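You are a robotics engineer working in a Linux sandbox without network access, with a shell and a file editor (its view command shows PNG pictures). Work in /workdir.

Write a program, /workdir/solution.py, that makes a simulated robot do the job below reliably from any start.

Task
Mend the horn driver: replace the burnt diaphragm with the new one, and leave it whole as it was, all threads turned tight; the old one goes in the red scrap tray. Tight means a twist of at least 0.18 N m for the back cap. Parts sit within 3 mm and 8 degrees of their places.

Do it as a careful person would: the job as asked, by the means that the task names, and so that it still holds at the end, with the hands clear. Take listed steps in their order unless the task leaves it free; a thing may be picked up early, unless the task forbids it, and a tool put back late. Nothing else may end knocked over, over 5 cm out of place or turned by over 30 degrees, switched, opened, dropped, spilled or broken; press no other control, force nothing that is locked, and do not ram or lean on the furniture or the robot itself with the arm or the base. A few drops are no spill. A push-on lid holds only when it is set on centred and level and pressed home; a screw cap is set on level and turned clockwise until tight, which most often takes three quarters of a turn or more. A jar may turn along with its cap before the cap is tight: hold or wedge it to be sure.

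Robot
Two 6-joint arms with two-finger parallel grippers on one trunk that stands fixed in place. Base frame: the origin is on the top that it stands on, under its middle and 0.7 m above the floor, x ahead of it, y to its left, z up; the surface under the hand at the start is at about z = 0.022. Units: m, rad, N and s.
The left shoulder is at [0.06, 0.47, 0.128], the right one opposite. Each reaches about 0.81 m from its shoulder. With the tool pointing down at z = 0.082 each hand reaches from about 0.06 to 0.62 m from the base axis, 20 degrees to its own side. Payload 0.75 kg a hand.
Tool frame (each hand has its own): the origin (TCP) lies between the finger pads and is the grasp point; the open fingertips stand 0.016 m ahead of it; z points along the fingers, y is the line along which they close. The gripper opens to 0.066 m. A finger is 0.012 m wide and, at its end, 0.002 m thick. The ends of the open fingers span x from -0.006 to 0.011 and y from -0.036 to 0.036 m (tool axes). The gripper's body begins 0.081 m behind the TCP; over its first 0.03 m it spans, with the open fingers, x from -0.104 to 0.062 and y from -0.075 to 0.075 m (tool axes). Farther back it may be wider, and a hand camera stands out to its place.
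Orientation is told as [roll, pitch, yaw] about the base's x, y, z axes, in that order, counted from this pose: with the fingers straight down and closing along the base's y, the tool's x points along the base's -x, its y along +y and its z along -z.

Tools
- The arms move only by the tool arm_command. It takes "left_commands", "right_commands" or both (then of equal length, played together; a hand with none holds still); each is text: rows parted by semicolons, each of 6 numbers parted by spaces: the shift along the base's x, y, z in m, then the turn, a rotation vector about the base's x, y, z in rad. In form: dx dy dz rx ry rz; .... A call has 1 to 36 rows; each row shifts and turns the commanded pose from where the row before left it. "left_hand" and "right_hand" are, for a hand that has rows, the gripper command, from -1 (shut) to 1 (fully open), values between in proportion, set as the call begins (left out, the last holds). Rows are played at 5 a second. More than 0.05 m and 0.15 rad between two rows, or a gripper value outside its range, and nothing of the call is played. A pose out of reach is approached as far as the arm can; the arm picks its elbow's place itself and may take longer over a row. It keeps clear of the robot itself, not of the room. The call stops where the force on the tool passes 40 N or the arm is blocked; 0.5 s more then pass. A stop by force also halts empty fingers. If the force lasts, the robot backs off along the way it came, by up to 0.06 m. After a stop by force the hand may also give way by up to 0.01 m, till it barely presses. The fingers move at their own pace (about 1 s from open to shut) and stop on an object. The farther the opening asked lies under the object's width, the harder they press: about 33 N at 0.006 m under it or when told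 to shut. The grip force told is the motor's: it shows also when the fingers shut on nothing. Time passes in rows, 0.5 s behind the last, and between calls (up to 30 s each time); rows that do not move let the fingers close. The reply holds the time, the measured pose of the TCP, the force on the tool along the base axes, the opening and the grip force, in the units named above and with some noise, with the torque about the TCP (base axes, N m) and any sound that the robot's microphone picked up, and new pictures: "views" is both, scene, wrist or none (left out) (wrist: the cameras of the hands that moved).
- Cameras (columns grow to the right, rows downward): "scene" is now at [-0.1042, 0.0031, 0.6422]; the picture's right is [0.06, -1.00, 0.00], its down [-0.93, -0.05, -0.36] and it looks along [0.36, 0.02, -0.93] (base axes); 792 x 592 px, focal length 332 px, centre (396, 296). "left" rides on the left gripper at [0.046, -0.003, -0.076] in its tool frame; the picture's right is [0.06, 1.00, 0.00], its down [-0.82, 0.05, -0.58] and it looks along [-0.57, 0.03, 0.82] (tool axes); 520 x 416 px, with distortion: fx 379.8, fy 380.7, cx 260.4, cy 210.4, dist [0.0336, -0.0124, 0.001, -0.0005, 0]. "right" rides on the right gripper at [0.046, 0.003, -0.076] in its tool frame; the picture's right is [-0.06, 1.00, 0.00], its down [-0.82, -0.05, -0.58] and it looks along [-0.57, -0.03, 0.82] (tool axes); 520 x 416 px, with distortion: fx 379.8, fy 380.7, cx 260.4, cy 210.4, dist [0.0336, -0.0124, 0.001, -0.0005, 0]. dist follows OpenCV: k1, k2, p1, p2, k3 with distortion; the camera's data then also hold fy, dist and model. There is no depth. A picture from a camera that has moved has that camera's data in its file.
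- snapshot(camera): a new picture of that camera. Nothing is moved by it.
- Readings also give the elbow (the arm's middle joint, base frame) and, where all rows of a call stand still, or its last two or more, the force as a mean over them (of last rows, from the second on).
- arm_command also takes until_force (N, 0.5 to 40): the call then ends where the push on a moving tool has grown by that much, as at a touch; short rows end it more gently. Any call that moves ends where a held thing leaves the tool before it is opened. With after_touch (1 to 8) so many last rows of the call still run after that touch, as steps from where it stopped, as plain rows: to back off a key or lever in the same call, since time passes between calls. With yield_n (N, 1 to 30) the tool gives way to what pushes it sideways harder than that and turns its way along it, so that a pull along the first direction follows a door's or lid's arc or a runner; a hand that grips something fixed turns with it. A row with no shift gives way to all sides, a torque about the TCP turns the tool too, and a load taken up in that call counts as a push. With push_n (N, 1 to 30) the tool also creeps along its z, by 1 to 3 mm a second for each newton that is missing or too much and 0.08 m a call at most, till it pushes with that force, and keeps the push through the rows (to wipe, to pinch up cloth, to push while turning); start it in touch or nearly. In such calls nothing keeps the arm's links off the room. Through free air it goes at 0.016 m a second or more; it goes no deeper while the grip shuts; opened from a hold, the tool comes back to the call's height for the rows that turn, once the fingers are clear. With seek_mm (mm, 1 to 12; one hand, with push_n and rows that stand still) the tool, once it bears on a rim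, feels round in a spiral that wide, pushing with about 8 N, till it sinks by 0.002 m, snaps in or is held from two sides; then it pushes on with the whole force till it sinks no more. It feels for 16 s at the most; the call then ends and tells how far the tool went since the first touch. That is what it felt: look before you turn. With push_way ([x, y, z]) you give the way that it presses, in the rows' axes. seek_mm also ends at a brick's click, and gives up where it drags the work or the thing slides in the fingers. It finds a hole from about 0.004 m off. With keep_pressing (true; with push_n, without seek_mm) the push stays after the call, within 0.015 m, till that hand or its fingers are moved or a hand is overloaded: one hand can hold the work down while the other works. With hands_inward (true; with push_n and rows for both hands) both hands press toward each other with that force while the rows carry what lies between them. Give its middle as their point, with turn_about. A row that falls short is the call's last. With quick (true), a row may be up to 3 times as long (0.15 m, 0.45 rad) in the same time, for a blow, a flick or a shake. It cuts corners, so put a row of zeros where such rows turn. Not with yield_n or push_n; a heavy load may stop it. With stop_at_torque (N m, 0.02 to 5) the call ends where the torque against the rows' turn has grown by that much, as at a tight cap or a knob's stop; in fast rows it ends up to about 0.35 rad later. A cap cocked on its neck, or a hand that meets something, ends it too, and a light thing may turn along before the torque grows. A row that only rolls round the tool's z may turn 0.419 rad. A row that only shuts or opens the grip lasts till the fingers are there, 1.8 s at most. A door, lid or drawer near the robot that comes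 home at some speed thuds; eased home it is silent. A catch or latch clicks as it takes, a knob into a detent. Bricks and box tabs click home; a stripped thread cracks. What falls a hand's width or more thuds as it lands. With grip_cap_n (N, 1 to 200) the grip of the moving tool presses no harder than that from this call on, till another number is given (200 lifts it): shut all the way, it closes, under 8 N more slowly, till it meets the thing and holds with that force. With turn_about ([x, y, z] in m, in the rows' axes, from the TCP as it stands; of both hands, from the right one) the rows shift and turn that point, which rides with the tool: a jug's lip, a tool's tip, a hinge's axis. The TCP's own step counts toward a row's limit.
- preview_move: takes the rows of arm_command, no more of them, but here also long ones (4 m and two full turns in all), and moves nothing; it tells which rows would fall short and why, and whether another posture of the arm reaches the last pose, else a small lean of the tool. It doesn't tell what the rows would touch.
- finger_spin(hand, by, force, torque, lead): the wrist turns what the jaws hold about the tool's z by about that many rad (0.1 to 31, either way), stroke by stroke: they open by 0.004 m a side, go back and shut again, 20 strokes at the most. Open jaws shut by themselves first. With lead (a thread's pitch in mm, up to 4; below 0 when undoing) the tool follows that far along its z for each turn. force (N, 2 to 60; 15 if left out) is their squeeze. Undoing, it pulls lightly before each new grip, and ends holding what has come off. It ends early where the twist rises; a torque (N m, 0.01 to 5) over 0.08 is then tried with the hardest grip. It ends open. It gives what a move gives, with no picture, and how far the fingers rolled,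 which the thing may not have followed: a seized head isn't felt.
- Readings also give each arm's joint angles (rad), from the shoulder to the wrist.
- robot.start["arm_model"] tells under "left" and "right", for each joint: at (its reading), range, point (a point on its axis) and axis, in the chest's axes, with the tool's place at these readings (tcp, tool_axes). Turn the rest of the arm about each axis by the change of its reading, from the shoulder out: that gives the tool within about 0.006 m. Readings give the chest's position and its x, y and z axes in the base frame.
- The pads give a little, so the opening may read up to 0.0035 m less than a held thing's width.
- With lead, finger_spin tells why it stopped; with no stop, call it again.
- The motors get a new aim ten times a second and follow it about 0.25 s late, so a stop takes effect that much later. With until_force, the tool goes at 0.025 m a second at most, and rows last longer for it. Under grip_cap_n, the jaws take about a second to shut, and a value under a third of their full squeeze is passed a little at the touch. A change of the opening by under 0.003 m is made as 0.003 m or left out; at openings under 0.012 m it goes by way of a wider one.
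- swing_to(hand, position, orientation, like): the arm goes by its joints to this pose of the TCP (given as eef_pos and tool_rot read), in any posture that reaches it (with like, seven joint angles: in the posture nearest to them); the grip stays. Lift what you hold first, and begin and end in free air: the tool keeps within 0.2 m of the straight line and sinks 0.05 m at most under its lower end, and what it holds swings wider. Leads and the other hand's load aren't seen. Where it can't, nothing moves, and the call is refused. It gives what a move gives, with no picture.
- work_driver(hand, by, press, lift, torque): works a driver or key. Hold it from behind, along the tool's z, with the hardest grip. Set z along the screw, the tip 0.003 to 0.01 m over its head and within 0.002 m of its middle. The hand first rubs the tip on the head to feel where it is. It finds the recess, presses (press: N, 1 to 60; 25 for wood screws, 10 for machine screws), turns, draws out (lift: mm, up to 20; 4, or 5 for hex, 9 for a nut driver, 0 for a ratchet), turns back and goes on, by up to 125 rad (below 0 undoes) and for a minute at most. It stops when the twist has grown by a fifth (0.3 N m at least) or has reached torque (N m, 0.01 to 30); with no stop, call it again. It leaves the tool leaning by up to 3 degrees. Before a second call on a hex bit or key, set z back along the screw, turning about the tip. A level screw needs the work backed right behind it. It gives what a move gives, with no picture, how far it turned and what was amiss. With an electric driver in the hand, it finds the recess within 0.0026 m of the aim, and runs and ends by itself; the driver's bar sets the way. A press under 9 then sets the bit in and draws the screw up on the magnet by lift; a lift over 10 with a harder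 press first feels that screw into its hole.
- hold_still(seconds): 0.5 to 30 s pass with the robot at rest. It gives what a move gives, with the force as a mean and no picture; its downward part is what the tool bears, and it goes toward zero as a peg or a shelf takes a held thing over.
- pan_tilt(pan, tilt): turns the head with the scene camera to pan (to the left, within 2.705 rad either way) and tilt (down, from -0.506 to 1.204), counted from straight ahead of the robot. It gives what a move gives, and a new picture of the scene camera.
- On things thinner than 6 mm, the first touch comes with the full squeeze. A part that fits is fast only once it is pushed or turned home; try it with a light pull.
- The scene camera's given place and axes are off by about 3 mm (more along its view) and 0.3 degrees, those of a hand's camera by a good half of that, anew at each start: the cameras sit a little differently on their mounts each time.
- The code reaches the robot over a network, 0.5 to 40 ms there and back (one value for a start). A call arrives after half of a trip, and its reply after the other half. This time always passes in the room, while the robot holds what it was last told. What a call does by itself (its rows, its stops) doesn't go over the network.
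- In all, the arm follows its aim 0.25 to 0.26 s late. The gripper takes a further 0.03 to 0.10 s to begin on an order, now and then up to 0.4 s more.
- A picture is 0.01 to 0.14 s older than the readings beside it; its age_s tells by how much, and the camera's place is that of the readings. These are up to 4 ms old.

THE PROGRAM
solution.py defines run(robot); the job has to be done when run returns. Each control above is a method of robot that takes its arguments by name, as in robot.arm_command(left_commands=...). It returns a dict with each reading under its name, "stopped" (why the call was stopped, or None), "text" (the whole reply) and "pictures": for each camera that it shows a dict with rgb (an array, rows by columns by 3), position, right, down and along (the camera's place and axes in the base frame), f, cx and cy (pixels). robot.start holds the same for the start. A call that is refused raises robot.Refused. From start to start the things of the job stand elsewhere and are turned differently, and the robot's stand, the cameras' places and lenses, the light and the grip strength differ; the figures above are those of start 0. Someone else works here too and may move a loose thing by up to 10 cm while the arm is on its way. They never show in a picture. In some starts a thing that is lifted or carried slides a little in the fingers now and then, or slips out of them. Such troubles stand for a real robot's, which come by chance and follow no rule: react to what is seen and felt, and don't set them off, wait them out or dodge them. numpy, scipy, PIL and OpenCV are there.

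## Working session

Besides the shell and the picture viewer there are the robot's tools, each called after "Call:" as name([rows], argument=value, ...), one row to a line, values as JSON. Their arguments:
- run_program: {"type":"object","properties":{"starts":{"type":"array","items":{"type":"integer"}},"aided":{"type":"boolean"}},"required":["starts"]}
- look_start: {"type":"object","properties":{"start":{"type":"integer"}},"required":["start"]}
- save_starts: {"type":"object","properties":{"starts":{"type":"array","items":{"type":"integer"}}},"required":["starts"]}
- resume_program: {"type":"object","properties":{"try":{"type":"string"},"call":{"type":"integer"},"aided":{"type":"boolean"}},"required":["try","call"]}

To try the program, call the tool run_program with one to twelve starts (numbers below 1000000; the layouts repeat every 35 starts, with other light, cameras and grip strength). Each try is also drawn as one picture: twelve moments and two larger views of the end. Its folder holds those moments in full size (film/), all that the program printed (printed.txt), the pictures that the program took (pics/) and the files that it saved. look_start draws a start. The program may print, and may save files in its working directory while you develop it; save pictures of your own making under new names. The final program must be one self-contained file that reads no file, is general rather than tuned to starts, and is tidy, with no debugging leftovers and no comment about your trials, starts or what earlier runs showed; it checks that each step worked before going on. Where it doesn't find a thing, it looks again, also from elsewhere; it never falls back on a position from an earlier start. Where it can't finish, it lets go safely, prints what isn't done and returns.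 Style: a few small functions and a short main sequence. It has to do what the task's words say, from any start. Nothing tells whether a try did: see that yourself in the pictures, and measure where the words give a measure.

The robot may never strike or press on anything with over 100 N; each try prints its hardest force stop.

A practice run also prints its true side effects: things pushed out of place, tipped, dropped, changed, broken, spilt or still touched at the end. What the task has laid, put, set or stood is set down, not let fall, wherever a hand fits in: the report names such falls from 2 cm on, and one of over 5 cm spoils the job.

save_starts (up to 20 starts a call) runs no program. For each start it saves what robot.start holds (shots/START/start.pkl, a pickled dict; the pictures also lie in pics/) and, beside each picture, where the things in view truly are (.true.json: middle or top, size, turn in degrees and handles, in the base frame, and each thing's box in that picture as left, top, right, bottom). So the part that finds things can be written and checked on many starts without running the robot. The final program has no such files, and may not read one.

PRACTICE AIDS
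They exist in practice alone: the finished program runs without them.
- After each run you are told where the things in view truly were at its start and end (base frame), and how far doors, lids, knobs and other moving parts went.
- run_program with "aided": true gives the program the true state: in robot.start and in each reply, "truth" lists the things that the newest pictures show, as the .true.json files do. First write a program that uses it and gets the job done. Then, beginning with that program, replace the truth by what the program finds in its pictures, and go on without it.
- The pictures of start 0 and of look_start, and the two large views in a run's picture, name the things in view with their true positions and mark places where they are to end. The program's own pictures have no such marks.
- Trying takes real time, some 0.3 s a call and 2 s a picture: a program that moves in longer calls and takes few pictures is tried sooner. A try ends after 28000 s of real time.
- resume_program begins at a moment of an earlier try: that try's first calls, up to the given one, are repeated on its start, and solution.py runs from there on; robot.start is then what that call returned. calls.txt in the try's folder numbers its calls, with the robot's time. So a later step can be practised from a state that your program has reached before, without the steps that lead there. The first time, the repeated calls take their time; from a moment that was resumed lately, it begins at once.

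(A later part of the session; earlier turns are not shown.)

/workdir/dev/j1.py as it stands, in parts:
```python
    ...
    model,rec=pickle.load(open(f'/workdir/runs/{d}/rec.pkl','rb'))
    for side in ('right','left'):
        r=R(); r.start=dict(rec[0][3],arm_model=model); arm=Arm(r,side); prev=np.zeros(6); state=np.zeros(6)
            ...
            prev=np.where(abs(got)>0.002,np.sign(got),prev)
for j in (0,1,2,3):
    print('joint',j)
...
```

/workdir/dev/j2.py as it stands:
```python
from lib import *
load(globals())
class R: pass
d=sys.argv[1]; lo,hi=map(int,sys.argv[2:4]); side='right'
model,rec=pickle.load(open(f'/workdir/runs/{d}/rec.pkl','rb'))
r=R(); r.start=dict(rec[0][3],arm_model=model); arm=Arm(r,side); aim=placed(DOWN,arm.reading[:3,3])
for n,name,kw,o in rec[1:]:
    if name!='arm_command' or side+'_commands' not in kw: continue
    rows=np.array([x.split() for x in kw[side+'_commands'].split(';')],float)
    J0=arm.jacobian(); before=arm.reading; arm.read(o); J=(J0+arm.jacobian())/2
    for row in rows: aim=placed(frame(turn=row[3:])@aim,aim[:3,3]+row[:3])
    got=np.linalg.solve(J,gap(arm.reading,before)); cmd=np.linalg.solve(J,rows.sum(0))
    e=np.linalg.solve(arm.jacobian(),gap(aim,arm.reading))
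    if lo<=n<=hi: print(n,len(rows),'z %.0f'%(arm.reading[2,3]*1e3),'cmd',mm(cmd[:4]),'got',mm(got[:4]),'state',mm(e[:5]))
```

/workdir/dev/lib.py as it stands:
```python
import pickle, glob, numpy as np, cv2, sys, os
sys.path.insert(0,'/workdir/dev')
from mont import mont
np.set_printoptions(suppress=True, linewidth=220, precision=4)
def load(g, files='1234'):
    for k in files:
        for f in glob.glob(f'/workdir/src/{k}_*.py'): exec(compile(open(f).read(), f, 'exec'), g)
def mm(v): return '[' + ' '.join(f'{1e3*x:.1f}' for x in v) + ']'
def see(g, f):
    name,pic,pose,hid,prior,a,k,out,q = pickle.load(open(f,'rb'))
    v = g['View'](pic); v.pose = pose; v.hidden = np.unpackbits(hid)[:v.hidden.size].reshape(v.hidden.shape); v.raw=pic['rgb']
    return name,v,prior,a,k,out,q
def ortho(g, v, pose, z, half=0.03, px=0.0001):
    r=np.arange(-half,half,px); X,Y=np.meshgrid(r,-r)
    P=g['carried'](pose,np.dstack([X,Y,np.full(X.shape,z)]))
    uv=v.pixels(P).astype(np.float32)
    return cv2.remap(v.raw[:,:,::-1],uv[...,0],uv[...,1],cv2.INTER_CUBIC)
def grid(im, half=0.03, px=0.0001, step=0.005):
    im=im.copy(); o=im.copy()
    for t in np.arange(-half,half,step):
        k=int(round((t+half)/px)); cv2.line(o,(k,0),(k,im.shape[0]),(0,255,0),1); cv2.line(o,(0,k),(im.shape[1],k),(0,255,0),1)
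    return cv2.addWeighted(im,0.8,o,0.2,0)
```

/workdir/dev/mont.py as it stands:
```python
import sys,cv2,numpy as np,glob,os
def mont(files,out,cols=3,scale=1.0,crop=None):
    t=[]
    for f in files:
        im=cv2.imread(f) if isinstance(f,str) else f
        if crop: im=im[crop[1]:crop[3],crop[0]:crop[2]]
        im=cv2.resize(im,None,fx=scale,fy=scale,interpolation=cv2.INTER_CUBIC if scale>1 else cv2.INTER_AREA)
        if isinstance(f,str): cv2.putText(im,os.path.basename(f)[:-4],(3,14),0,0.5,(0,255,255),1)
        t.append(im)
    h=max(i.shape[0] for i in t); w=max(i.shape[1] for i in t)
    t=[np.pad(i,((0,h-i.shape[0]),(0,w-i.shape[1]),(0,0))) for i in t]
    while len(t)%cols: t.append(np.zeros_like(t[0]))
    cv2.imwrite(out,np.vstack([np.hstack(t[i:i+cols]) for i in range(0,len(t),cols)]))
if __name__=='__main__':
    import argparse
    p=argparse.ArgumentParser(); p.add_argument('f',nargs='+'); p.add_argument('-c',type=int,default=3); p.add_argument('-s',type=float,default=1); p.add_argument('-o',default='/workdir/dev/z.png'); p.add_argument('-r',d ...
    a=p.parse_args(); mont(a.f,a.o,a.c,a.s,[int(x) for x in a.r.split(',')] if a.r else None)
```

```bash
cd /workdir/runs; awk '/## seat left/,0' 015_start3/log.txt | awk '/## pick clamp/{s=1} /## seat right clamp/{s=0} /## pick back/{s=1} /## seat right back/{s=0} !s' | grep -v -E '^   miss|^      T (burnt|horn)' | cut -c1-175 | awk '/^      T/{t=$0; next} {if(t!="" && $0 ~ /LINEUP|DOWN|SEATED|CAP/){print t; t=""}; print}' | head -220
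```

```text
## seat left new diaphragm
194 287s l d[0.0 0.0 62.1 0.0 0.0 0.0] -> [116.7 140.3 119.6] [-2.1 11.9] -3.047 F 0.9 0.3 0.8 Mz 0.01 w 0.0447 30.5 
195 289s l d[18.2 -188.6 0.4 13.8 -32.4 -102.6] -> [137.3 -48.6 118.0] [-30.0 -1.0] 3.14 F -1.2 6.6 -1.3 Mz 0.01 w 0.0447 30.2 
196 290s l d[0.8 0.7 5.8 -12.1 -0.6 2.9] -> [137.5 -49.2 118.7] [-32.0 -1.8] 3.136 F 0.0 -0.6 -1.2 Mz -0.01 w 0.0447 29.8 
197 291s l d[-2.6 0.7 0.0 5.5 0.7 -4.6] -> [135.8 -48.2 117.9] [-31.1 -8.7] 3.131 F 0.4 -1.8 -0.5 Mz -0.01 w 0.0447 30.2 
198 292s l d[-0.9 -0.1 0.0 -0.2 -0.0 3.2] -> [133.8 -46.9 112.9] [-31.1 -13.7] 3.131 F 0.5 -9.8 0.4 Mz -0.01 w 0.0447 29.8 
199 294s l d[1.1 -1.6 6.0 -6.2 -0.8 2.1] -> [134.1 -48.8 121.5] [-33.1 -6.7] 3.131 F 0.5 -3.4 -0.1 Mz -0.05 w 0.0447 30.0 
   200 see driver q 0.86 [134.3 -49.6 3.0] tilt[36.2 6.2] yaw 0.041 moved [-4.4 -1.2 3.0]
   200 see new diaphragm q 0.90 [138.6 -48.3 99.9] tilt[-30.6 -20.7] yaw -0.043 moved [-0.2 -0.2 0.2]
201 296s l d[0.7 -0.1 -22.9 -11.8 30.7 47.4] -> [134.7 -47.8 98.6] [-2.1 2.9] -3.103 F -0.3 -2.0 -0.7 Mz -0.02 w 0.0447 30.2 
202 298s l d[0.1 -1.0 0.0 -4.8 -0.7 -0.0] -> [135.3 -50.2 98.8] [-3.6 15.9] -3.103 F 0.0 -5.2 1.1 Mz 0.01 w 0.0447 30.3 
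203 299s l d[-0.2 1.5 -0.0 7.4 1.1 0.0] -> [135.0 -48.2 99.0] [-2.2 4.9] -3.103 F 0.8 -6.1 1.3 Mz 0.03 w 0.0447 30.0 
   204 see driver q 0.80 [138.8 -48.8 0.2] tilt[0.2 0.9] yaw 0.008 moved [0.0 -0.5 0.2]
   204 see new diaphragm q 0.91 [138.9 -47.3 77.2] tilt[-3.6 -6.8] yaw -0.002 moved [0.0 -0.0 0.1]
      T new diaphragm [0.14, -0.049, 0.082] -90.0 1
   LINEUP [-0.2 -1.0 -23.2 -6.8 3.6 3.6]
205 300s l d[0.1 -0.9 0.0 -4.6 -0.7 -0.0] -> [134.9 -48.7 97.7] [-4.3 8.8] -3.103 F 1.8 -4.0 -0.2 Mz -0.03 w 0.0447 30.3 
206 302s l d[0.1 -0.6 0.8 -2.6 -0.4 0.0] -> [134.5 -48.6 98.7] [-2.4 10.9] -3.103 F -0.1 -0.5 -2.4 Mz -0.06 w 0.0447 30.0 
207 303s l d[0.3 0.0 0.0 0.0 0.0 0.7] -> [135.0 -48.2 99.0] [-0.3 9.0] -3.103 F 0.8 -2.8 -0.1 Mz -0.01 w 0.0447 29.9 
208 304s l d[0.1 -0.9 0.0 -4.3 -0.6 0.0] -> [135.5 -49.7 98.4] [-2.6 15.9] -3.103 F 1.0 -7.7 0.4 Mz -0.01 w 0.0447 29.7 
209 306s l d[-0.6 0.6 -0.0 3.3 0.6 4.1] -> [134.0 -48.5 98.6] [-2.5 10.9] -3.1 F 0.6 -1.1 -1.3 Mz 0.02 w 0.0447 29.5 
210 307s l d[0.9 -0.6 0.0 -3.4 -0.5 1.5] -> [136.1 -49.1 100.0] [-2.6 13.9] -3.096 F -0.7 0.6 -1.8 Mz 0.02 w 0.0447 29.3 
   211 see driver q 0.85 [138.8 -48.0 -0.1] tilt[0.2 -0.3] yaw -0.002 moved [0.1 0.4 -0.1]
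   211 see new diaphragm q 0.90 [139.9 -48.5 78.0] tilt[-1.4 3.2] yaw 0.009 moved [-0.0 0.3 -0.3]
      T new diaphragm [0.141, -0.05, 0.083] -89.0 1
   LINEUP [-1.2 0.1 -24.0 3.2 1.4 -7.0]
212 308s l d[-1.1 -0.2 0.0 0.0 0.0 -2.1] -> [135.4 -49.3 99.9] [-3.6 13.8] -3.096 F 0.7 -3.8 0.5 Mz -0.02 w 0.0447 29.8 
213 310s l d[-0.4 -0.0 0.0 0.0 -0.1 -7.1] -> [135.0 -49.8 100.3] [-4.7 16.8] -3.098 F 1.8 -6.7 1.2 Mz 0.01 w 0.0447 30.5 
214 311s l d[-0.1 0.9 -1.1 3.7 0.5 0.0] -> [134.5 -46.8 97.7] [-3.1 2.9] -3.105 F -0.9 1.8 -2.4 Mz -0.02 w 0.0447 29.9 
215 312s l d[0.3 -2.2 1.4 -10.2 -1.5 -0.0] -> [134.6 -50.9 101.5] [-2.8 21.9] -3.105 F -0.5 -2.9 -0.5 Mz 0.01 w 0.0447 30.1 
216 314s l d[0.4 1.9 -2.4 7.9 1.1 1.2] -> [134.5 -48.2 97.9] [-2.4 11.9] -3.105 F 0.0 -3.6 -0.5 Mz 0.0 w 0.0447 30.0 
217 315s l d[0.5 -0.8 1.1 -3.6 -0.5 0.7] -> [135.4 -49.6 98.0] [-5.8 18.8] -3.101 F 2.3 -8.7 -0.2 Mz 0.02 w 0.0447 29.9 
   218 see driver q 0.82 [138.6 -48.3 0.1] tilt[0.3 -0.2] yaw 0.003 moved [-0.1 0.0 0.1]
   218 see new diaphragm q 0.90 [139.1 -49.3 76.3] tilt[-4.1 8.9] yaw 0.001 moved [-0.3 -0.2 0.5]
      T new diaphragm [0.141, -0.051, 0.081] -90.0 1
   LINEUP [-0.3 0.9 -22.3 8.9 4.1 0.6]
219 316s l d[-0.1 0.9 -0.0 4.3 0.6 0.0] -> [134.6 -48.5 98.1] [-2.5 11.9] -3.102 F 0.4 -3.2 0.0 Mz 0.03 w 0.0447 29.9 
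220 318s l d[0.5 0.1 0.0 0.0 0.0 0.9] -> [135.3 -48.4 98.6] [-1.6 13.9] -3.101 F -0.9 4.5 -1.4 Mz 0.01 w 0.0447 30.1 
   221 see driver q 0.82 [138.8 -48.4 -0.1] tilt[0.0 0.5] yaw 0.002 moved [0.0 -0.0 -0.1]
   221 see new diaphragm q 0.90 [139.2 -48.0 76.8] tilt[-2.8 1.9] yaw -0.001 moved [0.3 0.0 -0.2]
      T new diaphragm [0.141, -0.05, 0.082] -90.0 1
   LINEUP [-0.5 -0.4 -22.8 1.9 2.8 2.4]
222 321s l d[-0.5 -0.1 -23.8 -15.2 -2.2 -1.0] -> [134.5 -48.3 76.5] [-6.3 32.8] -3.101 F -0.1 -0.4 -0.8 Mz 0.02 w 0.0447 30.2 
   223 see driver q 0.79 [138.5 -48.6 0.3] tilt[1.3 0.6] yaw 0.005 moved [-0.3 -0.2 0.3]
   223 see new diaphragm q 0.86 [138.5 -48.2 54.6] tilt[-11.4 28.8] yaw 0.001 moved [-0.1 -0.1 0.1]
      T new diaphragm [0.14, -0.05, 0.06] -90.0 2
   DOWN [0.2 -0.2 -0.6 28.8 11.4 0.9]
224 322s l d[0.0 0.0 0.0 0.0 0.0 0.0] hand=1.00 -> [135.0 -48.2 76.6] [-8.3 32.7] -3.101 F 0.2 -1.5 -0.4 Mz 0.03 w 0.0655 0.0 
225 324s l d[0.0 0.0 25.0 0.0 -0.1 0.3] -> [135.1 -49.2 99.3] [-5.1 28.8] -3.102 F 0.7 -8.4 0.0 Mz 0.02 w 0.0655 0.0 
   226 see driver q 0.81 [138.9 -47.7 -0.3] tilt[-0.0 -1.0] yaw -0.002 moved [0.1 0.6 -0.3]
   226 see new diaphragm q 0.86 [138.5 -47.9 53.8] tilt[5.4 -1.7] yaw -0.003 moved [-0.2 0.5 -0.2]
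      T new diaphragm [0.14, -0.05, 0.059] -90.0 0
   SEATED [0.2 -0.5 0.2 -1.7 -5.4 5.1]
227 328s l d[0.0 0.0 53.8 0.0 0.0 0.3] -> [135.7 -51.4 160.4] [-6.8 43.7] -3.1 F 0.7 -4.9 2.3 Mz 0.02 w 0.0655 0.0 
228 331s l d[34.2 311.1 102.8 53.6 75.0 1570.2] -> [170.6 257.1 265.8] [27.3 -9.2] -1.541 F 1.6 -1.9 1.7 Mz -0.03 w 0.0655 0.0 
229 332s l d[1.7 -3.7 -1.6 4.0 1.1 -2.8] -> [170.5 257.5 265.8] [28.4 -11.0] -1.536 F -0.2 0.4 0.0 Mz 0.04 w 0.0655 0.0 
## seat right clamp ring
248 359s r d[0.0 0.0 73.2 0.1 0.3 1.2] -> [259.2 -2.1 117.3] [19.5 21.3] 2.157 F 0.4 2.6 -1.0 Mz 0.03 w 0.0449 30.2 
249 361s r d[-118.0 -53.5 1.6 13.2 10.1 967.9] -> [141.6 -55.4 121.3] [30.9 29.1] 3.112 F 0.9 6.8 -0.2 Mz -0.03 w 0.0449 30.3 
250 362s r d[0.8 0.9 -4.3 -11.6 3.4 -3.2] -> [141.5 -55.4 121.8] [31.7 25.1] 3.114 F 0.5 2.8 -0.7 Mz -0.03 w 0.0449 29.8 
251 363s r d[-0.3 -0.2 -4.6 0.7 -22.8 11.2] -> [140.9 -56.1 117.3] [12.3 27.9] 3.131 F -0.4 -0.4 -1.3 Mz -0.03 w 0.0449 29.5 
252 365s r d[0.1 0.6 -0.0 2.9 -0.8 -6.3] -> [141.3 -55.8 117.3] [9.5 26.8] 3.124 F -0.6 0.8 -0.8 Mz 0.01 w 0.0449 30.0 
   253 see driver q 0.87 [138.0 -48.0 -0.2] tilt[6.3 0.5] yaw 0.006 moved [-0.8 0.4 -0.2]
   253 see clamp ring q 0.90 [139.0 -49.3 100.5] tilt[-3.9 15.4] yaw 0.004 moved [0.0 -0.2 0.3]
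254 367s r d[-0.2 0.7 -23.5 14.1 -2.9 0.5] -> [141.0 -55.1 93.3] [7.3 17.9] 3.124 F 0.6 2.2 -0.4 Mz 0.01 w 0.0449 30.2 
   255 see driver q 0.82 [139.1 -48.8 -0.0] tilt[-0.2 0.5] yaw 0.002 moved [0.4 -0.4 -0.0]
   255 see clamp ring q 0.91 [138.6 -48.3 76.4] tilt[-3.2 1.4] yaw -0.000 moved [0.2 -0.3 -0.2]
      T clamp ring [0.14, -0.05, 0.081] -90.0 0
   LINEUP [0.2 -0.0 -12.4 1.4 3.2 2.2]
256 369s r d[0.0 -0.1 -13.3 0.9 -0.2 -0.1] -> [140.7 -55.8 81.0] [7.2 9.9] 3.126 F -0.1 1.1 -0.8 Mz 0.03 w 0.0449 30.1 
   257 see driver q 0.80 [138.6 -48.5 0.1] tilt[-0.7 -0.8] yaw -0.000 moved [-0.1 -0.1 0.1]
   257 see clamp ring q 0.91 [138.1 -48.7 64.1] tilt[-3.4 -5.3] yaw 0.001 moved [-0.3 -0.0 0.1]
      T clamp ring [0.14, -0.051, 0.069] -90.0 1
   DOWN [0.6 0.4 -0.1 -5.3 3.4 1.3]
258 371s r d[0.0 0.0 0.0 0.0 0.0 0.0] hand=1.00 -> [141.0 -56.0 80.6] [5.2 9.9] 3.126 F 0.4 3.5 0.7 Mz -0.02 w 0.0658 0.1 
259 373s r d[0.0 0.0 25.0 0.0 0.1 0.2] -> [140.3 -55.6 106.1] [9.1 8.9] 3.126 F 0.9 3.3 0.0 Mz 0.01 w 0.0658 0.1 
   260 see driver q 0.86 [138.9 -48.2 -0.4] tilt[-1.5 1.2] yaw 0.004 moved [0.1 0.2 -0.4]
   260 see clamp ring q 0.86 [138.4 -48.9 63.8] tilt[-13.7 1.2] yaw 0.002 moved [-0.4 -0.5 -0.2]
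      T clamp ring [0.14, -0.05, 0.069] -90.0 0
   SEATED [0.4 0.5 0.2 1.2 13.7 0.1]
## seat right back cap
288 413s r d[0.0 0.0 70.7 0.1 0.3 0.9] -> [261.7 -91.7 147.7] [22.1 32.0] 2.084 F 2.3 4.7 1.4 Mz 0.02 w 0.0406 30.1 
289 414s r d[-117.9 36.5 1.1 14.1 4.9 290.4] -> [143.0 -56.1 146.2] [23.0 26.5] 2.37 F 0.7 3.9 -0.8 Mz 0.0 w 0.0406 30.3 
290 415s r d[0.7 -1.6 4.3 10.6 -3.3 -2.9] -> [143.1 -56.5 151.0] [21.0 15.9] 2.372 F 1.9 6.7 0.3 Mz 0.01 w 0.0406 29.9 
291 416s r d[0.6 1.0 -2.1 7.5 -1.6 -1.2] -> [143.8 -56.7 149.2] [19.6 10.2] 2.372 F 0.9 2.2 -2.2 Mz 0.01 w 0.0406 29.6 
292 418s r d[-0.1 1.2 -0.0 5.6 -1.2 0.7] -> [144.3 -55.0 149.6] [17.0 0.2] 2.37 F 1.3 6.2 0.0 Mz -0.01 w 0.0406 29.3 
293 419s r d[-0.6 -0.5 -0.7 -2.4 0.5 1.1] -> [143.6 -58.1 145.9] [16.8 10.2] 2.372 F 0.4 -0.6 -2.8 Mz -0.02 w 0.0406 30.1 
   294 see driver q 0.78 [138.7 -48.9 0.8] tilt[-12.2 10.6] yaw 0.003 moved [-0.0 -0.5 0.8]
   294 see back cap q 0.89 [140.1 -51.2 96.3] tilt[12.1 -21.3] yaw -0.002 moved [0.2 -0.2 -0.0]
295 421s r d[-2.0 3.9 -19.2 -21.4 -11.8 3.6] -> [142.8 -52.2 132.2] [3.2 19.2] 2.375 F 0.7 5.4 0.8 Mz -0.02 w 0.0406 30.0 
296 423s r d[-1.2 -2.1 -5.5 -4.8 1.0 1.7] -> [140.5 -55.3 125.2] [2.8 29.1] 2.383 F 0.6 0.9 -1.5 Mz -0.03 w 0.0406 30.2 
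297 424s r d[1.2 1.1 1.3 4.6 -0.9 -2.2] -> [141.0 -54.0 127.7] [0.3 23.3] 2.375 F 0.2 2.0 -1.6 Mz 0.0 w 0.0406 29.7 
298 425s r d[0.7 -0.1 0.0 0.0 0.0 -1.6] -> [141.1 -53.6 127.7] [1.0 21.2] 2.375 F 1.0 3.5 0.5 Mz 0.03 w 0.0406 30.1 
299 427s r d[0.5 -0.8 -0.7 -2.5 0.5 -1.5] -> [144.1 -54.9 127.1] [1.6 24.8] 2.376 F 0.4 1.9 -0.2 Mz 0.0 w 0.0406 29.7 
300 428s r d[-2.5 0.5 0.0 -0.0 -0.2 -0.1] -> [140.7 -54.4 127.3] [1.6 24.8] 2.376 F 1.1 3.7 -0.6 Mz 0.02 w 0.0406 30.4 
   301 see driver q 0.80 [139.4 -48.9 -0.4] tilt[-0.2 -0.2] yaw 0.000 moved [0.7 -0.5 -0.4]
   301 see back cap q 0.89 [137.5 -47.8 77.7] tilt[-4.6 -9.3] yaw 0.004 moved [0.2 -0.1 -0.3]
      T back cap [0.138, -0.049, 0.1] 115.0 1
   LINEUP [1.3 -0.5 -26.7 -9.3 4.6 -2.2]
302 429s r d[1.5 -0.3 0.0 0.0 0.0 -3.5] -> [142.9 -55.0 127.3] [3.3 23.4] 2.368 F 1.2 0.3 -0.9 Mz -0.05 w 0.0406 30.2 
303 431s r d[-0.8 0.1 0.0 0.0 0.0 1.9] -> [141.9 -54.6 127.2] [3.2 23.4] 2.37 F 0.4 0.4 -1.2 Mz 0.02 w 0.0406 29.4 
   304 see driver q 0.75 [138.6 -48.2 0.1] tilt[-0.4 -0.2] yaw 0.001 moved [-0.2 0.1 0.1]
   304 see back cap q 0.93 [138.4 -47.9 77.9] tilt[-2.6 -8.7] yaw -0.002 moved [-0.4 0.2 0.4]
      T back cap [0.139, -0.049, 0.101] 115.0 1
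   LINEUP [0.4 -0.4 -26.9 -8.7 2.6 3.4]
305 434s r d[0.5 0.0 -27.9 -8.9 1.8 -1.0] -> [143.0 -55.2 100.2] [4.6 34.7] 2.367 F 1.3 1.5 3.9 Mz 0.03 w 0.0406 29.6 
   306 see driver q 0.86 [139.3 -48.5 -0.3] tilt[0.1 -1.2] yaw 0.001 moved [0.5 -0.1 -0.3]
   306 see back cap q 0.88 [138.9 -48.6 50.9] tilt[6.4 -2.9] yaw -0.004 moved [0.1 0.3 -0.3]
      T back cap [0.14, -0.05, 0.073] 114.0 0
   DOWN [-0.2 0.3 0.1 -2.9 -6.4 5.8]
307 436s r d[0.0 0.0 0.0 0.0 0.0 0.0] hand=1.00 -> [142.8 -55.1 100.3] [6.0 33.3] 2.367 F -1.2 -1.9 -0.3 Mz -0.01 w 0.0655 0.0 
308 438s r d[0.0 0.0 25.0 0.0 -0.1 -0.2] -> [142.3 -53.5 124.7] [3.1 30.4] 2.369 F 1.9 4.7 1.5 Mz -0.01 w 0.0655 0.1 
   309 see driver q 0.97 [138.4 -48.0 0.4] tilt[0.3 -0.2] yaw 0.002 moved [-0.3 0.3 0.4]
   309 see back cap q 0.93 [139.0 -48.7 50.5] tilt[5.6 -1.8] yaw 0.001 moved [0.2 -0.4 -0.5]
      T back cap [0.14, -0.05, 0.074] 114.0 0
   SEATED [-0.2 0.4 0.5 -1.8 -5.6 -0.0]
## tighten
310 440s r d[0.0 0.0 0.0 -2.8 10.7 1605.8] -> [141.6 -53.6 124.4] [5.7 30.0] -2.309 F 0.0 5.0 0.6 Mz -0.02 w 0.0655 0.1 
   311 see driver q 0.94 [137.7 -47.8 -0.4] tilt[3.8 -4.0] yaw 0.003 moved [-1.1 0.6 -0.4]
   311 see back cap q 0.96 [138.8 -48.7 50.6] tilt[2.6 -7.6] yaw 0.002 moved [0.1 -0.3 -0.4]
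312 442s r d[0.7 -0.1 -24.1 4.0 -0.8 -1.8] -> [143.2 -53.8 99.4] [4.4 27.1] -2.309 F 1.0 4.8 0.9 Mz -0.01 w 0.0655 0.0 
313 444s r d[-0.8 0.2 0.0 0.0 0.0 2.0] -> [141.2 -53.6 99.4] [4.4 27.1] -2.309 F 0.0 3.2 -0.9 Mz 0.01 w 0.0655 0.1 
314 445s r d[1.1 -0.2 0.0 0.0 0.0 -2.7] -> [142.1 -53.9 99.7] [4.4 27.1] -2.311 F 0.4 3.7 0.0 Mz -0.02 w 0.0655 0.0 
315 447s r d[0.0 0.0 0.0 0.0 0.0 0.0] hand=-0.09 -> [143.2 -54.3 99.5] [0.2 28.3] -2.313 F 0.9 4.0 0.1 Mz -0.02 w 0.0406 30.0 
      T back cap [0.14, -0.05, 0.074] 116.0 0
   CAP 0.050599694523935194 5.2
316 450s r d[0.0 0.0 -1.7 12.7 -14.0 -5200.0] -> [142.9 -54.6 98.8] [8.1 27.4] -1.22 F 2.0 7.0 -0.3 Mz 0.04 w 0.0406 30.1 
317 452s r d[0.0 0.0 0.0 0.0 0.0 0.0] hand=1.00 -> [143.0 -54.5 98.8] [8.1 27.4] -1.22 F 0.0 -0.6 0.1 Mz 0.0 w 0.0655 0.2 
318 456s r d[0.0 0.0 0.0 -12.7 14.0 5200.0] -> [142.9 -54.5 99.0] [3.8 27.7] -2.316 F 0.5 2.6 -0.3 Mz 0.0 w 0.0655 0.2 
   319 see driver q 0.81 [139.6 -48.9 0.3] tilt[1.2 -1.2] yaw -0.011 moved [0.8 -0.6 0.3]
   319 see back cap q 0.93 [138.8 -48.5 49.1] tilt[0.6 -4.9] yaw 0.002 moved [0.1 -0.1 -1.5]
320 457s r d[0.4 -0.1 0.0 0.0 0.0 -0.9] -> [142.9 -54.4 99.2] [3.7 27.8] -2.311 F 0.7 0.6 -0.5 Mz -0.02 w 0.0655 0.1 
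321 459s r d[0.4 -0.1 0.0 1.9 9.7 -9.0] -> [143.6 -54.4 99.1] [7.5 25.8] -2.316 F 0.1 1.0 0.5 Mz 0.02 w 0.0655 0.1 
322 460s r d[0.0 0.0 0.0 0.0 0.0 0.0] hand=-0.09 -> [144.0 -54.6 99.1] [11.0 25.2] -2.316 F 0.2 0.5 0.0 Mz -0.02 w 0.0406 30.0 
      T back cap [0.141, -0.05, 0.072] 178.0 0
   CAP 0.049061194590094385 5.2
323 464s r d[0.0 0.0 -1.7 -37.7 -4.1 -5199.9] -> [143.9 -55.5 97.4] [14.7 27.4] -1.232 F 1.6 2.7 0.9 Mz 0.03 w 0.0406 29.6 
324 465s r d[0.0 0.0 0.0 0.0 0.0 0.0] hand=1.00 -> [144.0 -55.4 97.6] [13.1 26.7] -1.241 F 0.3 -0.3 -0.9 Mz -0.03 w 0.0655 0.1 
325 469s r d[0.0 0.0 0.0 37.7 4.1 5199.9] -> [143.7 -54.8 98.1] [9.7 26.5] -2.323 F -0.4 0.4 -0.9 Mz 0.0 w 0.0655 0.0 
   326 see driver q 0.83 [140.0 -49.2 0.2] tilt[1.2 -0.8] yaw -0.020 moved [1.3 -0.8 0.2]
   326 see back cap q 0.89 [138.8 -48.5 47.3] tilt[-1.1 -3.9] yaw 0.002 moved [0.0 -0.1 -1.8]
327 470s r d[1.0 -0.2 0.0 -0.2 -0.4 -19.1] -> [144.8 -55.0 98.3] [12.8 23.7] -2.33 F 0.5 2.6 -0.1 Mz 0.05 w 0.0655 0.1 
328 472s r d[0.0 0.0 0.0 -0.1 -0.3 -12.3] -> [145.0 -55.2 98.3] [11.8 24.9] -2.347 F 0.4 4.5 0.3 Mz -0.04 w 0.0655 0.0 
329 473s r d[-0.3 0.1 0.0 0.0 0.0 0.7] -> [144.2 -55.0 98.5] [11.1 24.1] -2.347 F 0.0 2.1 1.0 Mz 0.02 w 0.0655 0.0 
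330 474s r d[0.5 -0.1 0.0 0.1 0.1 4.8] -> [144.2 -54.9 98.5] [11.1 24.1] -2.347 F 0.8 1.1 0.4 Mz -0.03 w 0.0655 0.0 
331 475s r d[0.5 -0.1 0.0 0.1 0.1 4.8] -> [144.3 -55.0 98.5] [11.1 24.1] -2.347 F 0.1 2.4 0.4 Mz -0.05 w 0.0655 0.1 
332 477s r d[0.4 -0.1 0.0 0.1 0.1 4.8] -> [144.9 -56.5 98.4] [13.0 27.8] -2.339 F -0.5 -1.0 -1.4 Mz 0.01 w 0.0655 0.0 
333 478s r d[0.0 0.0 0.0 0.0 0.0 0.0] hand=-0.09 -> [144.3 -56.2 98.3] [10.8 28.5] -2.337 F -0.1 -2.0 -0.6 Mz -0.01 w 0.0403 29.9 
      T back cap [0.142, -0.051, 0.07] -119.0 0
   CAP 0.04726763606490253 5.2
334 482s r d[0.0 0.0 -1.7 -36.1 -4.2 -5199.9] -> [144.5 -56.2 97.0] [16.0 27.6] -1.246 F 1.2 4.1 -0.3 Mz 0.05 w 0.0406 30.0 
335 484s r d[0.0 0.0 0.0 0.0 0.0 0.0] hand=1.00 -> [144.8 -56.2 97.0] [15.6 29.4] -1.251 F 0.4 0.5 -0.3 Mz -0.01 w 0.0655 0.1 
336 487s r d[0.0 0.0 0.0 36.1 4.2 5199.9] -> [145.7 -55.5 97.2] [10.4 23.4] -2.346 F 1.0 1.4 -0.1 Mz -0.01 w 0.0655 0.1 
   337 see driver q 0.86 [138.7 -48.6 -0.3] tilt[1.2 -0.4] yaw -0.001 moved [-0.0 -0.3 -0.3]
   337 see back cap q 0.93 [138.7 -48.5 45.7] tilt[-2.3 -4.9] yaw 0.002 moved [-0.0 -0.1 -1.6]
338 488s r d[-0.9 -0.1 -1.6 1.4 -0.3 2.0] -> [145.2 -55.3 97.1] [11.6 22.1] -2.339 F -1.1 -2.9 -0.4 Mz 0.0 w 0.0655 0.1 
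339 490s r d[-0.4 -0.3 -1.5 0.7 -0.3 -5.7] -> [145.6 -54.4 96.1] [8.2 15.7] -2.339 F 1.1 2.6 0.7 Mz -0.04 w 0.0655 0.0 
340 491s r d[-0.8 -1.2 0.0 -6.6 1.3 -5.7] -> [145.0 -55.6 95.3] [11.1 21.3] -2.347 F 0.0 2.8 0.2 Mz -0.02 w 0.0655 0.0 
341 493s r d[0.0 0.0 0.0 0.0 0.0 0.0] hand=-0.09 -> [145.1 -55.8 95.3] [12.5 22.7] -2.347 F 0.8 5.8 -0.6 Mz 0.0 w 0.0406 29.6 
      T back cap [0.142, -0.051, 0.069] -56.0 0
   CAP 0.04568480246629186 0.6513703972626934
342 494s r d[0.0 0.0 -0.2 -5.0 -3.4 -651.3] -> [145.2 -56.5 95.0] [10.4 24.8] -2.99 F 1.0 2.6 0.1 Mz 0.05 w 0.0406 29.6 
343 495s r d[0.0 0.0 0.0 -1.1 -0.8 -150.0] -> [145.2 -56.6 95.0] [10.0 24.0] -3.142 F 1.2 4.0 0.1 Mz 0.04 w 0.0406 30.3 
344 497s r d[0.0 0.0 0.0 -1.1 -0.8 -150.0] -> [145.1 -56.7 94.9] [10.6 24.7] 2.998 F 1.7 4.0 -0.1 Mz 0.07 w 0.0406 29.8 
345 498s r d[0.0 0.0 0.0 -1.1 -0.8 -150.0] -> [145.1 -56.8 94.9] [11.8 24.6] 2.842 F 0.5 0.5 0.8 Mz 0.04 w 0.0406 29.5 
346 499s r d[0.0 0.0 0.0 -1.1 -0.8 -150.0] -> [145.1 -56.9 94.8] [12.8 27.1] 2.699 F -0.1 -0.3 1.2 Mz 0.09 w 0.0406 30.3 
347 501s r d[0.0 0.0 0.0 -1.1 -0.8 -150.0] -> [145.3 -57.1 94.9] [12.4 25.4] 2.545 F 0.8 0.8 -0.4 Mz 0.07 w 0.0406 29.7 
348 502s r d[0.0 0.0 0.0 -1.1 -0.8 -150.0] -> [145.2 -57.1 94.8] [13.9 25.3] 2.393 F 2.1 4.1 1.9 Mz 0.02 w 0.0406 29.7 
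349 503s r d[0.0 0.0 0.0 -1.1 -0.8 -150.0] -> [145.1 -57.2 94.7] [13.4 24.9] 2.248 F 0.7 3.4 0.2 Mz 0.1 w 0.0406 30.0 
350 504s r d[0.0 0.0 0.0 -1.1 -0.8 -150.0] -> [145.0 -57.3 94.7] [14.8 24.5] 2.089 F 1.1 0.0 -0.2 Mz 0.04 w 0.0406 30.0 
351 506s r d[0.0 0.0 0.0 -1.1 -0.8 -150.0] -> [144.9 -57.4 94.6] [13.4 23.5] 1.942 F 1.2 2.6 4.3 Mz 0.04 w 0.0406 29.7 
352 507s r d[0.0 0.0 0.0 -1.1 -0.8 -150.0] -> [144.8 -57.4 94.6] [14.0 24.6] 1.791 F 1.0 1.8 0.2 Mz 0.01 w 0.0406 30.0 
353 508s r d[0.0 0.0 0.0 -1.1 -0.8 -150.0] -> [144.5 -57.1 94.4] [14.3 24.1] 1.641 F 1.5 0.8 2.8 Mz 0.08 w 0.0406 30.5 
354 510s r d[0.0 0.0 0.0 -1.1 -0.8 -150.0] -> [144.3 -57.1 94.4] [13.8 23.0] 1.494 F 1.5 2.1 0.7 Mz 0.04 w 0.0406 30.1 
355 511s r d[0.0 0.0 0.0 -1.1 -0.8 -150.0] -> [144.2 -57.1 94.4] [14.6 23.3] 1.344 F 0.9 0.8 -0.7 Mz 0.06 w 0.0406 29.7 
356 512s r d[0.0 0.0 0.0 -1.1 -0.8 -150.0] -> [144.1 -57.1 94.3] [13.4 20.5] 1.198 F 1.4 3.7 5.5 Mz 0.04 w 0.0406 30.6 
357 514s r d[0.0 0.0 0.0 -1.1 -0.8 -150.0] -> [144.0 -57.0 94.2] [13.2 22.4] 1.04 F 0.5 -0.2 -0.2 Mz 0.01 w 0.0406 29.9 
358 515s r d[0.0 0.0 0.0 -1.1 -0.8 -150.0] -> [144.1 -57.1 94.3] [12.6 22.0] 0.892 F 0.0 -1.9 0.8 Mz 0.01 w 0.0406 30.2 
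359 517s r d[0.0 0.0 0.0 0.0 0.0 0.0] hand=1.00 -> [144.1 -57.4 94.5] [10.9 24.6] 0.892 F 0.0 -0.4 -0.9 Mz 0.0 w 0.0655 0.1 
   360 see driver q 0.86 [138.9 -49.6 -0.0] tilt[1.1 -0.7] yaw 0.002 moved [0.2 -1.2 -0.0]
   360 see back cap q 0.90 [138.9 -48.3 44.8] tilt[4.8 5.0] yaw 0.002 moved [0.1 0.1 -0.2]
361 520s r d[0.0 0.0 54.3 0.1 0.3 0.8] -> [143.5 -54.8 146.6] [9.6 23.1] 0.892 F 0.7 3.9 0.2 Mz 0.02 w 0.0655 0.0 
362 523s r d[32.8 -213.7 112.2 9.8 20.5 628.8] -> [180.7 -266.0 263.0] [31.8 14.2] 1.515 F 2.0 2.8 1.5 Mz 0.0 w 0.0655 0.0 
363 523s r d[1.5 3.7 -1.5 -2.9 2.9 1.0] -> [181.0 -266.4 263.1] [32.8 14.2] 1.517 F 0.3 0.0 1.1 Mz -0.01 w 0.0655 0.0 
```

```bash
cd /workdir/dev; sed -i "s/; side='right'/; side=sys.argv[4] if len(sys.argv)>4 else 'right'/" j2.py; sed -i "s/'cmd',mm(cmd\[:4\]),'got',mm(got\[:4\])/'cmd',mm(cmd[:5]),'got',mm(got[:5])/" j2.py; python j2.py 015_start3 175 227 left; python j2.py 015_start8 185 215 left; grep -E 'LINEUP|DOWN|SEATED|CAP|^##' ../runs/015_start8/log.txt ../runs/015_start0/log.txt | cut -d: -f2- | tail -42; tail -12 ../runs/015_start0/log.txt | cut -c1-170
```

```text
175 7 z 84 cmd [0.0 25.1 28.5 -0.0 -37.5] got [1.5 19.7 32.3 -2.7 -39.2] state [-2.5 -3.6 4.5 2.1 -19.0]
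176 4 z 84 cmd [-0.0 0.0 -0.0 0.0 -3.3] got [0.2 -0.5 0.3 2.7 -1.4] state [-2.8 -3.0 4.3 -0.5 -20.9]
177 4 z 84 cmd [-0.9 0.0 -0.0 -0.0 -0.0] got [-0.1 -0.9 0.4 -1.5 -3.8] state [-3.5 -2.1 3.9 0.8 -17.2]
179 11 z 46 cmd [11.5 83.5 41.9 0.6 -116.0] got [15.1 85.0 41.2 -2.4 -113.2] state [-7.0 -3.6 4.7 3.6 -20.5]
180 4 z 46 cmd [-2.0 0.0 -0.0 0.0 0.0] got [-0.4 -1.3 1.8 0.2 -2.5] state [-8.6 -2.2 2.9 3.4 -18.0]
181 4 z 45 cmd [-1.7 0.0 -0.0 -0.0 0.0] got [-5.9 -0.3 4.1 4.9 -3.5] state [-4.3 -1.9 -1.3 -1.4 -14.5]
183 7 z 25 cmd [-1.3 44.0 22.7 -0.1 -68.8] got [-3.8 38.3 29.3 -5.3 -67.0] state [-1.9 3.5 -7.8 3.9 -16.2]
184 4 z 25 cmd [4.9 0.0 0.0 -0.1 -11.2] got [5.5 1.1 -2.8 6.8 -12.9] state [-2.4 2.6 -4.9 -3.1 -14.7]
185 4 z 25 cmd [-3.7 -0.0 0.0 0.0 6.4] got [-2.0 -0.6 0.8 -6.0 6.4] state [-4.0 3.2 -5.8 2.7 -14.6]
186 4 z 26 cmd [1.1 -0.0 0.0 0.0 -0.0] got [0.1 0.0 -0.5 0.0 0.5] state [-3.0 3.2 -5.3 2.8 -15.1]
187 4 z 26 cmd [1.0 0.0 -0.0 -0.0 0.0] got [-0.1 -1.3 1.9 0.2 -2.6] state [-1.8 4.5 -7.2 2.6 -12.5]
188 4 z 26 cmd [1.1 -0.0 0.0 0.0 -0.0] got [1.6 0.1 -0.5 -0.0 0.5] state [-2.4 4.4 -6.6 2.6 -13.0]
190 4 z 26 cmd [-2.9 -0.0 0.0 0.0 -0.0] got [-3.4 0.1 -0.2 2.7 0.2] state [-1.9 4.3 -6.4 0.0 -13.2]
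191 4 z 26 cmd [-0.0 0.0 0.0 0.0 0.0] got [0.9 -0.6 -0.0 0.1 0.6] state [-2.8 4.8 -6.4 0.1 -13.8]
192 9 z 58 cmd [0.0 -62.0 -39.4 0.0 101.4] got [-1.6 -62.8 -46.7 0.4 105.5] state [-1.2 5.4 1.3 -0.4 -18.1]
194 16 z 120 cmd [0.0 -97.1 -113.2 0.1 210.2] got [5.3 -94.7 -114.9 -1.1 208.5] state [-6.5 1.7 4.4 0.7 -16.4]
195 8 z 118 cmd [42.6 668.8 -990.2 -34.5 329.3] got [35.2 673.3 -990.0 -30.5 325.7] state [1.5 -4.9 7.8 -2.6 -14.4]
196 1 z 119 cmd [-2.0 -15.0 7.0 1.0 -4.0] got [0.6 3.2 -7.8 -2.1 5.3] state [-1.1 -23.1 22.7 0.5 -23.8]
197 4 z 118 cmd [4.8 0.0 -0.1 0.0 5.5] got [3.0 0.9 1.0 0.0 5.0] state [0.7 -24.0 21.6 0.5 -23.2]
198 4 z 113 cmd [1.8 0.0 -0.0 0.0 0.0] got [3.7 -1.0 18.5 -0.7 -12.4] state [-1.1 -23.3 3.4 1.1 -10.8]
199 5 z 122 cmd [-1.6 0.4 -20.6 -0.0 13.9] got [0.3 -0.3 -28.3 -1.0 21.3] state [-3.1 -22.0 10.2 2.0 -18.0]
201 8 z 99 cmd [-13.6 3.5 70.0 32.1 -80.5] got [-13.6 0.0 76.2 32.0 -81.9] state [-2.7 -19.7 6.1 1.2 -17.4]
202 4 z 99 cmd [-0.0 -0.0 0.1 0.0 -4.9] got [-0.6 -0.7 0.6 0.4 -13.0] state [-2.1 -18.9 5.6 0.9 -9.5]
203 4 z 99 cmd [-0.0 0.0 -0.0 0.0 7.5] got [0.1 0.7 -1.9 -0.1 12.3] state [-2.2 -19.6 7.3 1.0 -14.1]
205 4 z 98 cmd [0.0 -0.0 0.0 0.0 -4.7] got [0.9 -0.8 5.8 -1.6 -9.2] state [-3.1 -18.9 1.7 2.6 -9.7]
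206 4 z 99 cmd [0.0 0.0 -2.7 -0.0 0.0] got [-0.1 -2.7 1.4 2.2 -0.5] state [-3.0 -16.1 -2.4 0.4 -9.2]
207 4 z 99 cmd [-0.7 -0.0 0.0 0.0 -0.0] got [-1.7 0.3 -1.6 1.8 3.5] state [-1.9 -16.4 -0.9 -1.4 -12.6]
208 4 z 98 cmd [0.0 0.0 -0.0 -0.0 -4.3] got [-0.1 0.9 0.6 -1.3 -8.6] state [-1.8 -17.3 -1.3 -0.1 -8.5]
209 4 z 99 cmd [0.9 -0.0 0.0 0.0 3.4] got [2.7 -1.8 2.5 -0.6 4.3] state [-3.6 -15.5 -3.8 0.4 -9.4]
210 4 z 100 cmd [-1.5 0.0 -0.0 0.0 -3.4] got [-3.9 0.5 -5.6 0.3 2.1] state [-1.2 -15.9 1.6 0.1 -14.9]
212 4 z 100 cmd [2.1 0.0 -0.0 0.0 0.0] got [1.8 0.4 -0.3 -1.0 -0.1] state [-0.9 -16.2 1.9 1.1 -14.7]
213 4 z 100 cmd [0.7 -0.0 0.0 0.0 -0.0] got [1.2 -1.0 0.4 -0.7 -2.5] state [-1.3 -15.3 1.6 1.9 -12.3]
214 4 z 98 cmd [-0.0 0.0 3.7 0.0 -0.0] got [0.3 0.3 8.0 -0.4 5.6] state [-1.6 -15.8 -2.8 2.3 -17.7]
215 4 z 102 cmd [-0.0 0.1 -4.5 0.0 -5.9] got [-0.2 -0.6 -11.5 3.0 -6.7] state [-1.4 -14.8 4.2 -0.6 -17.2]
216 4 z 98 cmd [-1.2 0.1 7.9 -0.0 0.0] got [-0.1 -1.1 13.9 -1.1 -2.8] state [-2.5 -13.9 -1.6 0.4 -14.3]
217 4 z 98 cmd [-0.7 0.0 -3.7 -0.0 0.0] got [-0.4 0.2 -0.6 -2.3 -6.8] state [-2.7 -14.1 -4.5 2.7 -7.5]
219 4 z 98 cmd [-0.0 0.0 0.0 -0.0 4.4] got [0.3 1.0 -2.1 2.3 8.4] state [-3.0 -15.1 -2.5 0.4 -11.5]
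220 4 z 99 cmd [-0.9 0.0 -0.0 -0.0 0.0] got [-1.8 -1.9 1.6 1.2 -1.6] state [-2.2 -13.1 -4.2 -0.9 -9.8]
222 11 z 76 cmd [0.9 3.9 73.8 -0.0 -93.1] got [2.3 -1.4 77.5 -2.2 -95.4] state [-3.5 -9.4 -5.2 1.3 -8.6]
224 4 z 77 cmd [-0.0 0.0 0.0 0.0 -0.0] got [-0.2 -0.3 0.3 -2.0 -0.1] state [-3.3 -9.0 -5.5 3.3 -8.5]
225 8 z 99 cmd [0.0 -17.3 -54.4 -0.0 71.6] got [-0.9 -8.2 -62.6 2.7 75.0] state [-2.4 -16.7 0.3 0.6 -10.9]
227 14 z 160 cmd [0.0 -8.9 -164.8 0.0 173.7] got [-0.7 -13.5 -181.1 0.5 179.5] state [-1.6 -10.2 13.3 0.1 -15.4]
185 7 z 24 cmd [9.2 48.9 21.5 -0.1 -64.4] got [12.0 43.2 22.5 -5.3 -63.8] state [-2.1 -7.4 11.2 4.2 -34.6]
187 4 z 24 cmd [3.8 0.0 -0.0 -0.0 -4.1] got [2.2 -0.4 -0.3 5.9 -4.8] state [-0.7 -6.8 11.6 -1.5 -34.1]
188 4 z 24 cmd [-1.3 -0.0 0.0 -0.0 0.0] got [-0.6 -0.2 0.3 -4.9 -0.4] state [-1.2 -6.6 11.3 3.0 -33.7]
189 4 z 24 cmd [1.7 0.0 -0.0 0.0 0.0] got [1.8 -0.8 2.0 1.6 -2.8] state [-1.3 -5.8 9.3 1.5 -31.0]
190 4 z 24 cmd [-0.0 0.0 0.0 0.0 0.0] got [0.1 1.0 -1.8 1.3 2.8] state [-1.4 -6.8 11.1 0.3 -33.8]
191 9 z 55 cmd [-0.1 -67.9 -40.6 0.1 108.5] got [1.5 -69.6 -44.0 -1.0 107.9] state [-3.0 -6.2 14.7 1.2 -32.5]
193 16 z 120 cmd [-0.0 -109.1 -121.4 0.1 230.5] got [-1.4 -104.5 -127.0 -2.1 233.8] state [-1.5 -13.2 20.8 3.0 -34.0]
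194 7 z 116 cmd [14.9 522.6 -701.4 23.6 156.2] got [18.8 517.0 -680.2 14.5 143.6] state [1.5 -8.2 6.2 -2.4 -27.4]
195 1 z 117 cmd [-2.0 -15.0 7.0 -1.0 -4.0] got [0.5 1.3 -6.5 -0.1 5.2] state [-1.0 -24.4 19.6 -3.2 -36.5]
196 4 z 122 cmd [-0.0 0.1 -9.2 -0.0 -0.0] got [-0.2 -0.8 -12.5 -0.9 -4.1] state [-0.8 -23.4 23.2 -2.4 -32.8]
197 4 z 120 cmd [-0.0 0.0 5.9 -0.0 -0.0] got [-1.4 0.3 5.7 1.8 6.6] state [0.6 -23.7 23.2 -4.1 -39.2]
198 4 z 120 cmd [1.1 0.0 0.0 0.0 -7.0] got [-0.8 0.5 -1.2 -1.0 -10.7] state [2.5 -24.2 24.6 -3.2 -35.7]
200 8 z 95 cmd [16.7 52.4 -3.1 -42.3 -17.5] got [17.2 52.6 -1.0 -41.8 -19.5] state [1.8 -25.0 24.0 -3.8 -34.4]
201 4 z 95 cmd [-0.7 0.0 -0.0 0.0 0.0] got [-0.0 0.0 0.0 0.0 0.0] state [1.2 -25.0 23.9 -3.9 -34.3]
202 4 z 95 cmd [-0.7 0.0 -0.0 0.0 0.0] got [-0.0 -0.3 0.5 -0.0 -0.2] state [0.6 -24.6 23.3 -3.9 -34.1]
204 4 z 97 cmd [0.0 0.0 -3.1 0.0 -0.0] got [0.9 -0.9 -4.7 -2.1 0.1] state [-0.3 -23.7 25.0 -1.8 -34.3]
205 4 z 95 cmd [-0.0 0.0 2.1 0.0 -0.0] got [-0.8 -1.0 8.6 3.2 3.1] state [0.5 -22.9 18.3 -4.9 -37.2]
206 4 z 98 cmd [0.0 0.0 -4.8 0.0 -5.3] got [0.3 -0.2 -7.9 0.3 -15.2] state [0.2 -22.4 21.6 -5.3 -27.7]
207 4 z 97 cmd [-0.9 0.0 0.0 -0.0 14.0] got [-0.8 0.5 1.3 0.1 19.6] state [0.0 -23.0 20.1 -5.3 -32.9]
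208 4 z 97 cmd [-0.0 0.0 0.0 0.0 -7.4] got [-0.1 -0.3 -0.8 -0.4 -8.1] state [0.1 -22.6 21.0 -5.0 -32.4]
210 12 z 74 cmd [0.0 24.1 46.5 -0.1 -69.7] got [1.9 19.8 50.0 -1.6 -70.0] state [-1.8 -18.5 18.2 -3.6 -32.6]
212 4 z 74 cmd [-0.0 0.0 0.0 0.0 0.0] got [0.2 -0.3 0.8 -0.0 -0.5] state [-1.9 -18.3 17.4 -3.6 -32.1]
213 8 z 95 cmd [-0.0 -25.3 -45.4 -0.1 70.6] got [-0.5 -15.8 -49.1 -0.2 74.0] state [-1.4 -27.4 20.0 -3.6 -34.8]
215 14 z 150 cmd [0.1 -35.4 -129.8 -0.3 165.0] got [-2.0 -24.4 -145.8 0.4 168.0] state [0.8 -37.0 33.3 -4.1 -36.4]
## set_aside right back cap
## pick clamp ring
## set_aside right clamp ring
## pick burnt diaphragm
## scrap right burnt diaphragm
## pick new diaphragm
## seat left new diaphragm
   LINEUP [0.2 -0.8 -21.9 -4.1 -2.2 1.7]
   LINEUP [-0.1 0.4 -23.7 1.5 -3.5 -0.9]
   DOWN [-0.1 -0.5 -0.1 7.4 10.2 0.5]
   SEATED [0.2 -0.4 0.4 3.8 0.2 2.8]
## pick clamp ring
## seat right clamp ring
   LINEUP [-0.3 0.1 -12.9 -16.3 1.8 -1.1]
   DOWN [0.2 0.4 -0.2 4.8 4.6 3.4]
   SEATED [0.1 0.4 0.4 -8.1 3.5 6.8]
## pick back cap
## seat right back cap
   LINEUP [0.8 -0.8 -26.7 1.0 -0.5 -3.4]
   LINEUP [-0.7 -2.7 -27.4 -7.9 3.0 4.5]
   LINEUP [-0.3 0.4 -25.7 2.2 2.6 1.2]
   DOWN [-0.2 0.3 0.5 -3.9 -5.6 1.3]
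   SEATED [-0.2 0.3 0.8 -1.5 -6.6 -0.0]
## tighten
   CAP 0.05041635571556198 5.2
   CAP 0.048781036374939774 5.2
   CAP 0.04725875902277573 5.2
   CAP 0.04582871797933975 1.1034943157915515
## survey
## unscrew
## pick back cap
## set_aside right back cap
## pick clamp ring
## set_aside right clamp ring
## pick burnt diaphragm
## scrap right burnt diaphragm
## pick new diaphragm
## seat left new diaphragm
   LINEUP [-0.7 -0.4 -22.2 12.1 1.7 3.5]
   DOWN [0.5 -0.4 -1.2 8.8 7.6 0.0]
   SEATED [0.5 0.6 0.6 -4.2 -2.1 -0.2]
## pick clamp ring
196 300s l d[30.9 311.9 108.8 29.5 9.5 1574.0] -> [171.7 260.8 271.6] [12.3 -30.7] -1.627 F 1.0 -2.5 2.4 Mz 0.01 w 0.0655 0.0 
197 301s l d[1.6 -3.7 -1.6 4.0 1.0 -2.9] -> [171.8 260.9 271.5] [12.5 -30.7] -1.621 F 0.2 -0.4 0.8 Mz 0.01 w 0.0655 0.0 
## pick clamp ring
198 304s r d[90.4 260.2 -105.6 -10.8 3.1 585.8] -> [255.8 1.4 144.8] [-33.4 -9.6] 2.171 F -2.9 -6.4 -2.7 Mz -0.02 w 0.0655 0.0 
199 304s r d[0.8 -1.3 5.6 10.8 -5.4 -2.9] -> [254.5 2.8 145.9] [-32.7 -10.8] 2.185 F -2.3 -5.8 -2.4 Mz 0.03 w 0.0655 0.1 
200 306s r d[2.3 1.7 -62.2 -10.3 -11.8 0.1] -> [258.8 5.1 93.5] [-53.2 -25.1] 2.182 F -0.2 1.5 2.2 Mz -0.03 w 0.0655 0.1 
201 306s r d[1.1 1.2 9.8 17.0 -5.8 -0.8] -> [258.6 4.6 93.5] [-52.7 -22.4] 2.184 F 0.1 2.1 0.4 Mz -0.01 w 0.0655 0.0 
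202 308s r d[-1.7 0.1 -19.7 -32.0 12.8 3.3] -> [257.4 4.8 75.1] [-40.6 5.7] 2.182 F 0.4 0.8 -0.5 Mz 0.03 w 0.0655 0.0 
203 310s r d[-0.5 -0.1 -1.5 0.1 0.0 1.1] -> [256.6 4.7 72.6] [-42.3 4.6] 2.182 F 0.7 1.6 -1.5 Mz -0.02 w 0.0655 0.0 
   miss [0.2 -0.2 1.1 5.1 -2.3 2.9] at [259.1 -0.6 76.8]
   204 see clamp ring q 0.18 [268.3 -6.7 -3.3] tilt[6.2 -14.5] yaw -0.441 moved [7.5 -3.9 -3.1]
!! TROUBLE in pick the clamp ring is not where it should be
```

```bash
cd /workdir/dev; python mont.py ../runs/015_start0/fit204.png ../runs/015_start0/fit11[0-9].png -c 3; sed -i "s/for side in ('right','left'):/for side in (os.environ['SIDE'],):/" j1.py; for s in right left; do SIDE=$s python j1.py 015_start0 015_start3 015_start8 014_start0 014_start3 014_start8 | sed 's/^/ /' > /tmp/$s.txt; done; sed -i 's/for j in (0,1,2,3):/for j in (0,1,2,3,4):/' j1.py;  for s in right left; do SIDE=$s python j1.py 015_start0 015_start3 015_start8 014_start0 014_start3 014_start8 | grep -E 'joint|rev' > /tmp/$s.txt; done; paste /tmp/right.txt /tmp/left.txt | column -t -s$'\t'
```

```text
bash: column: command not found
```

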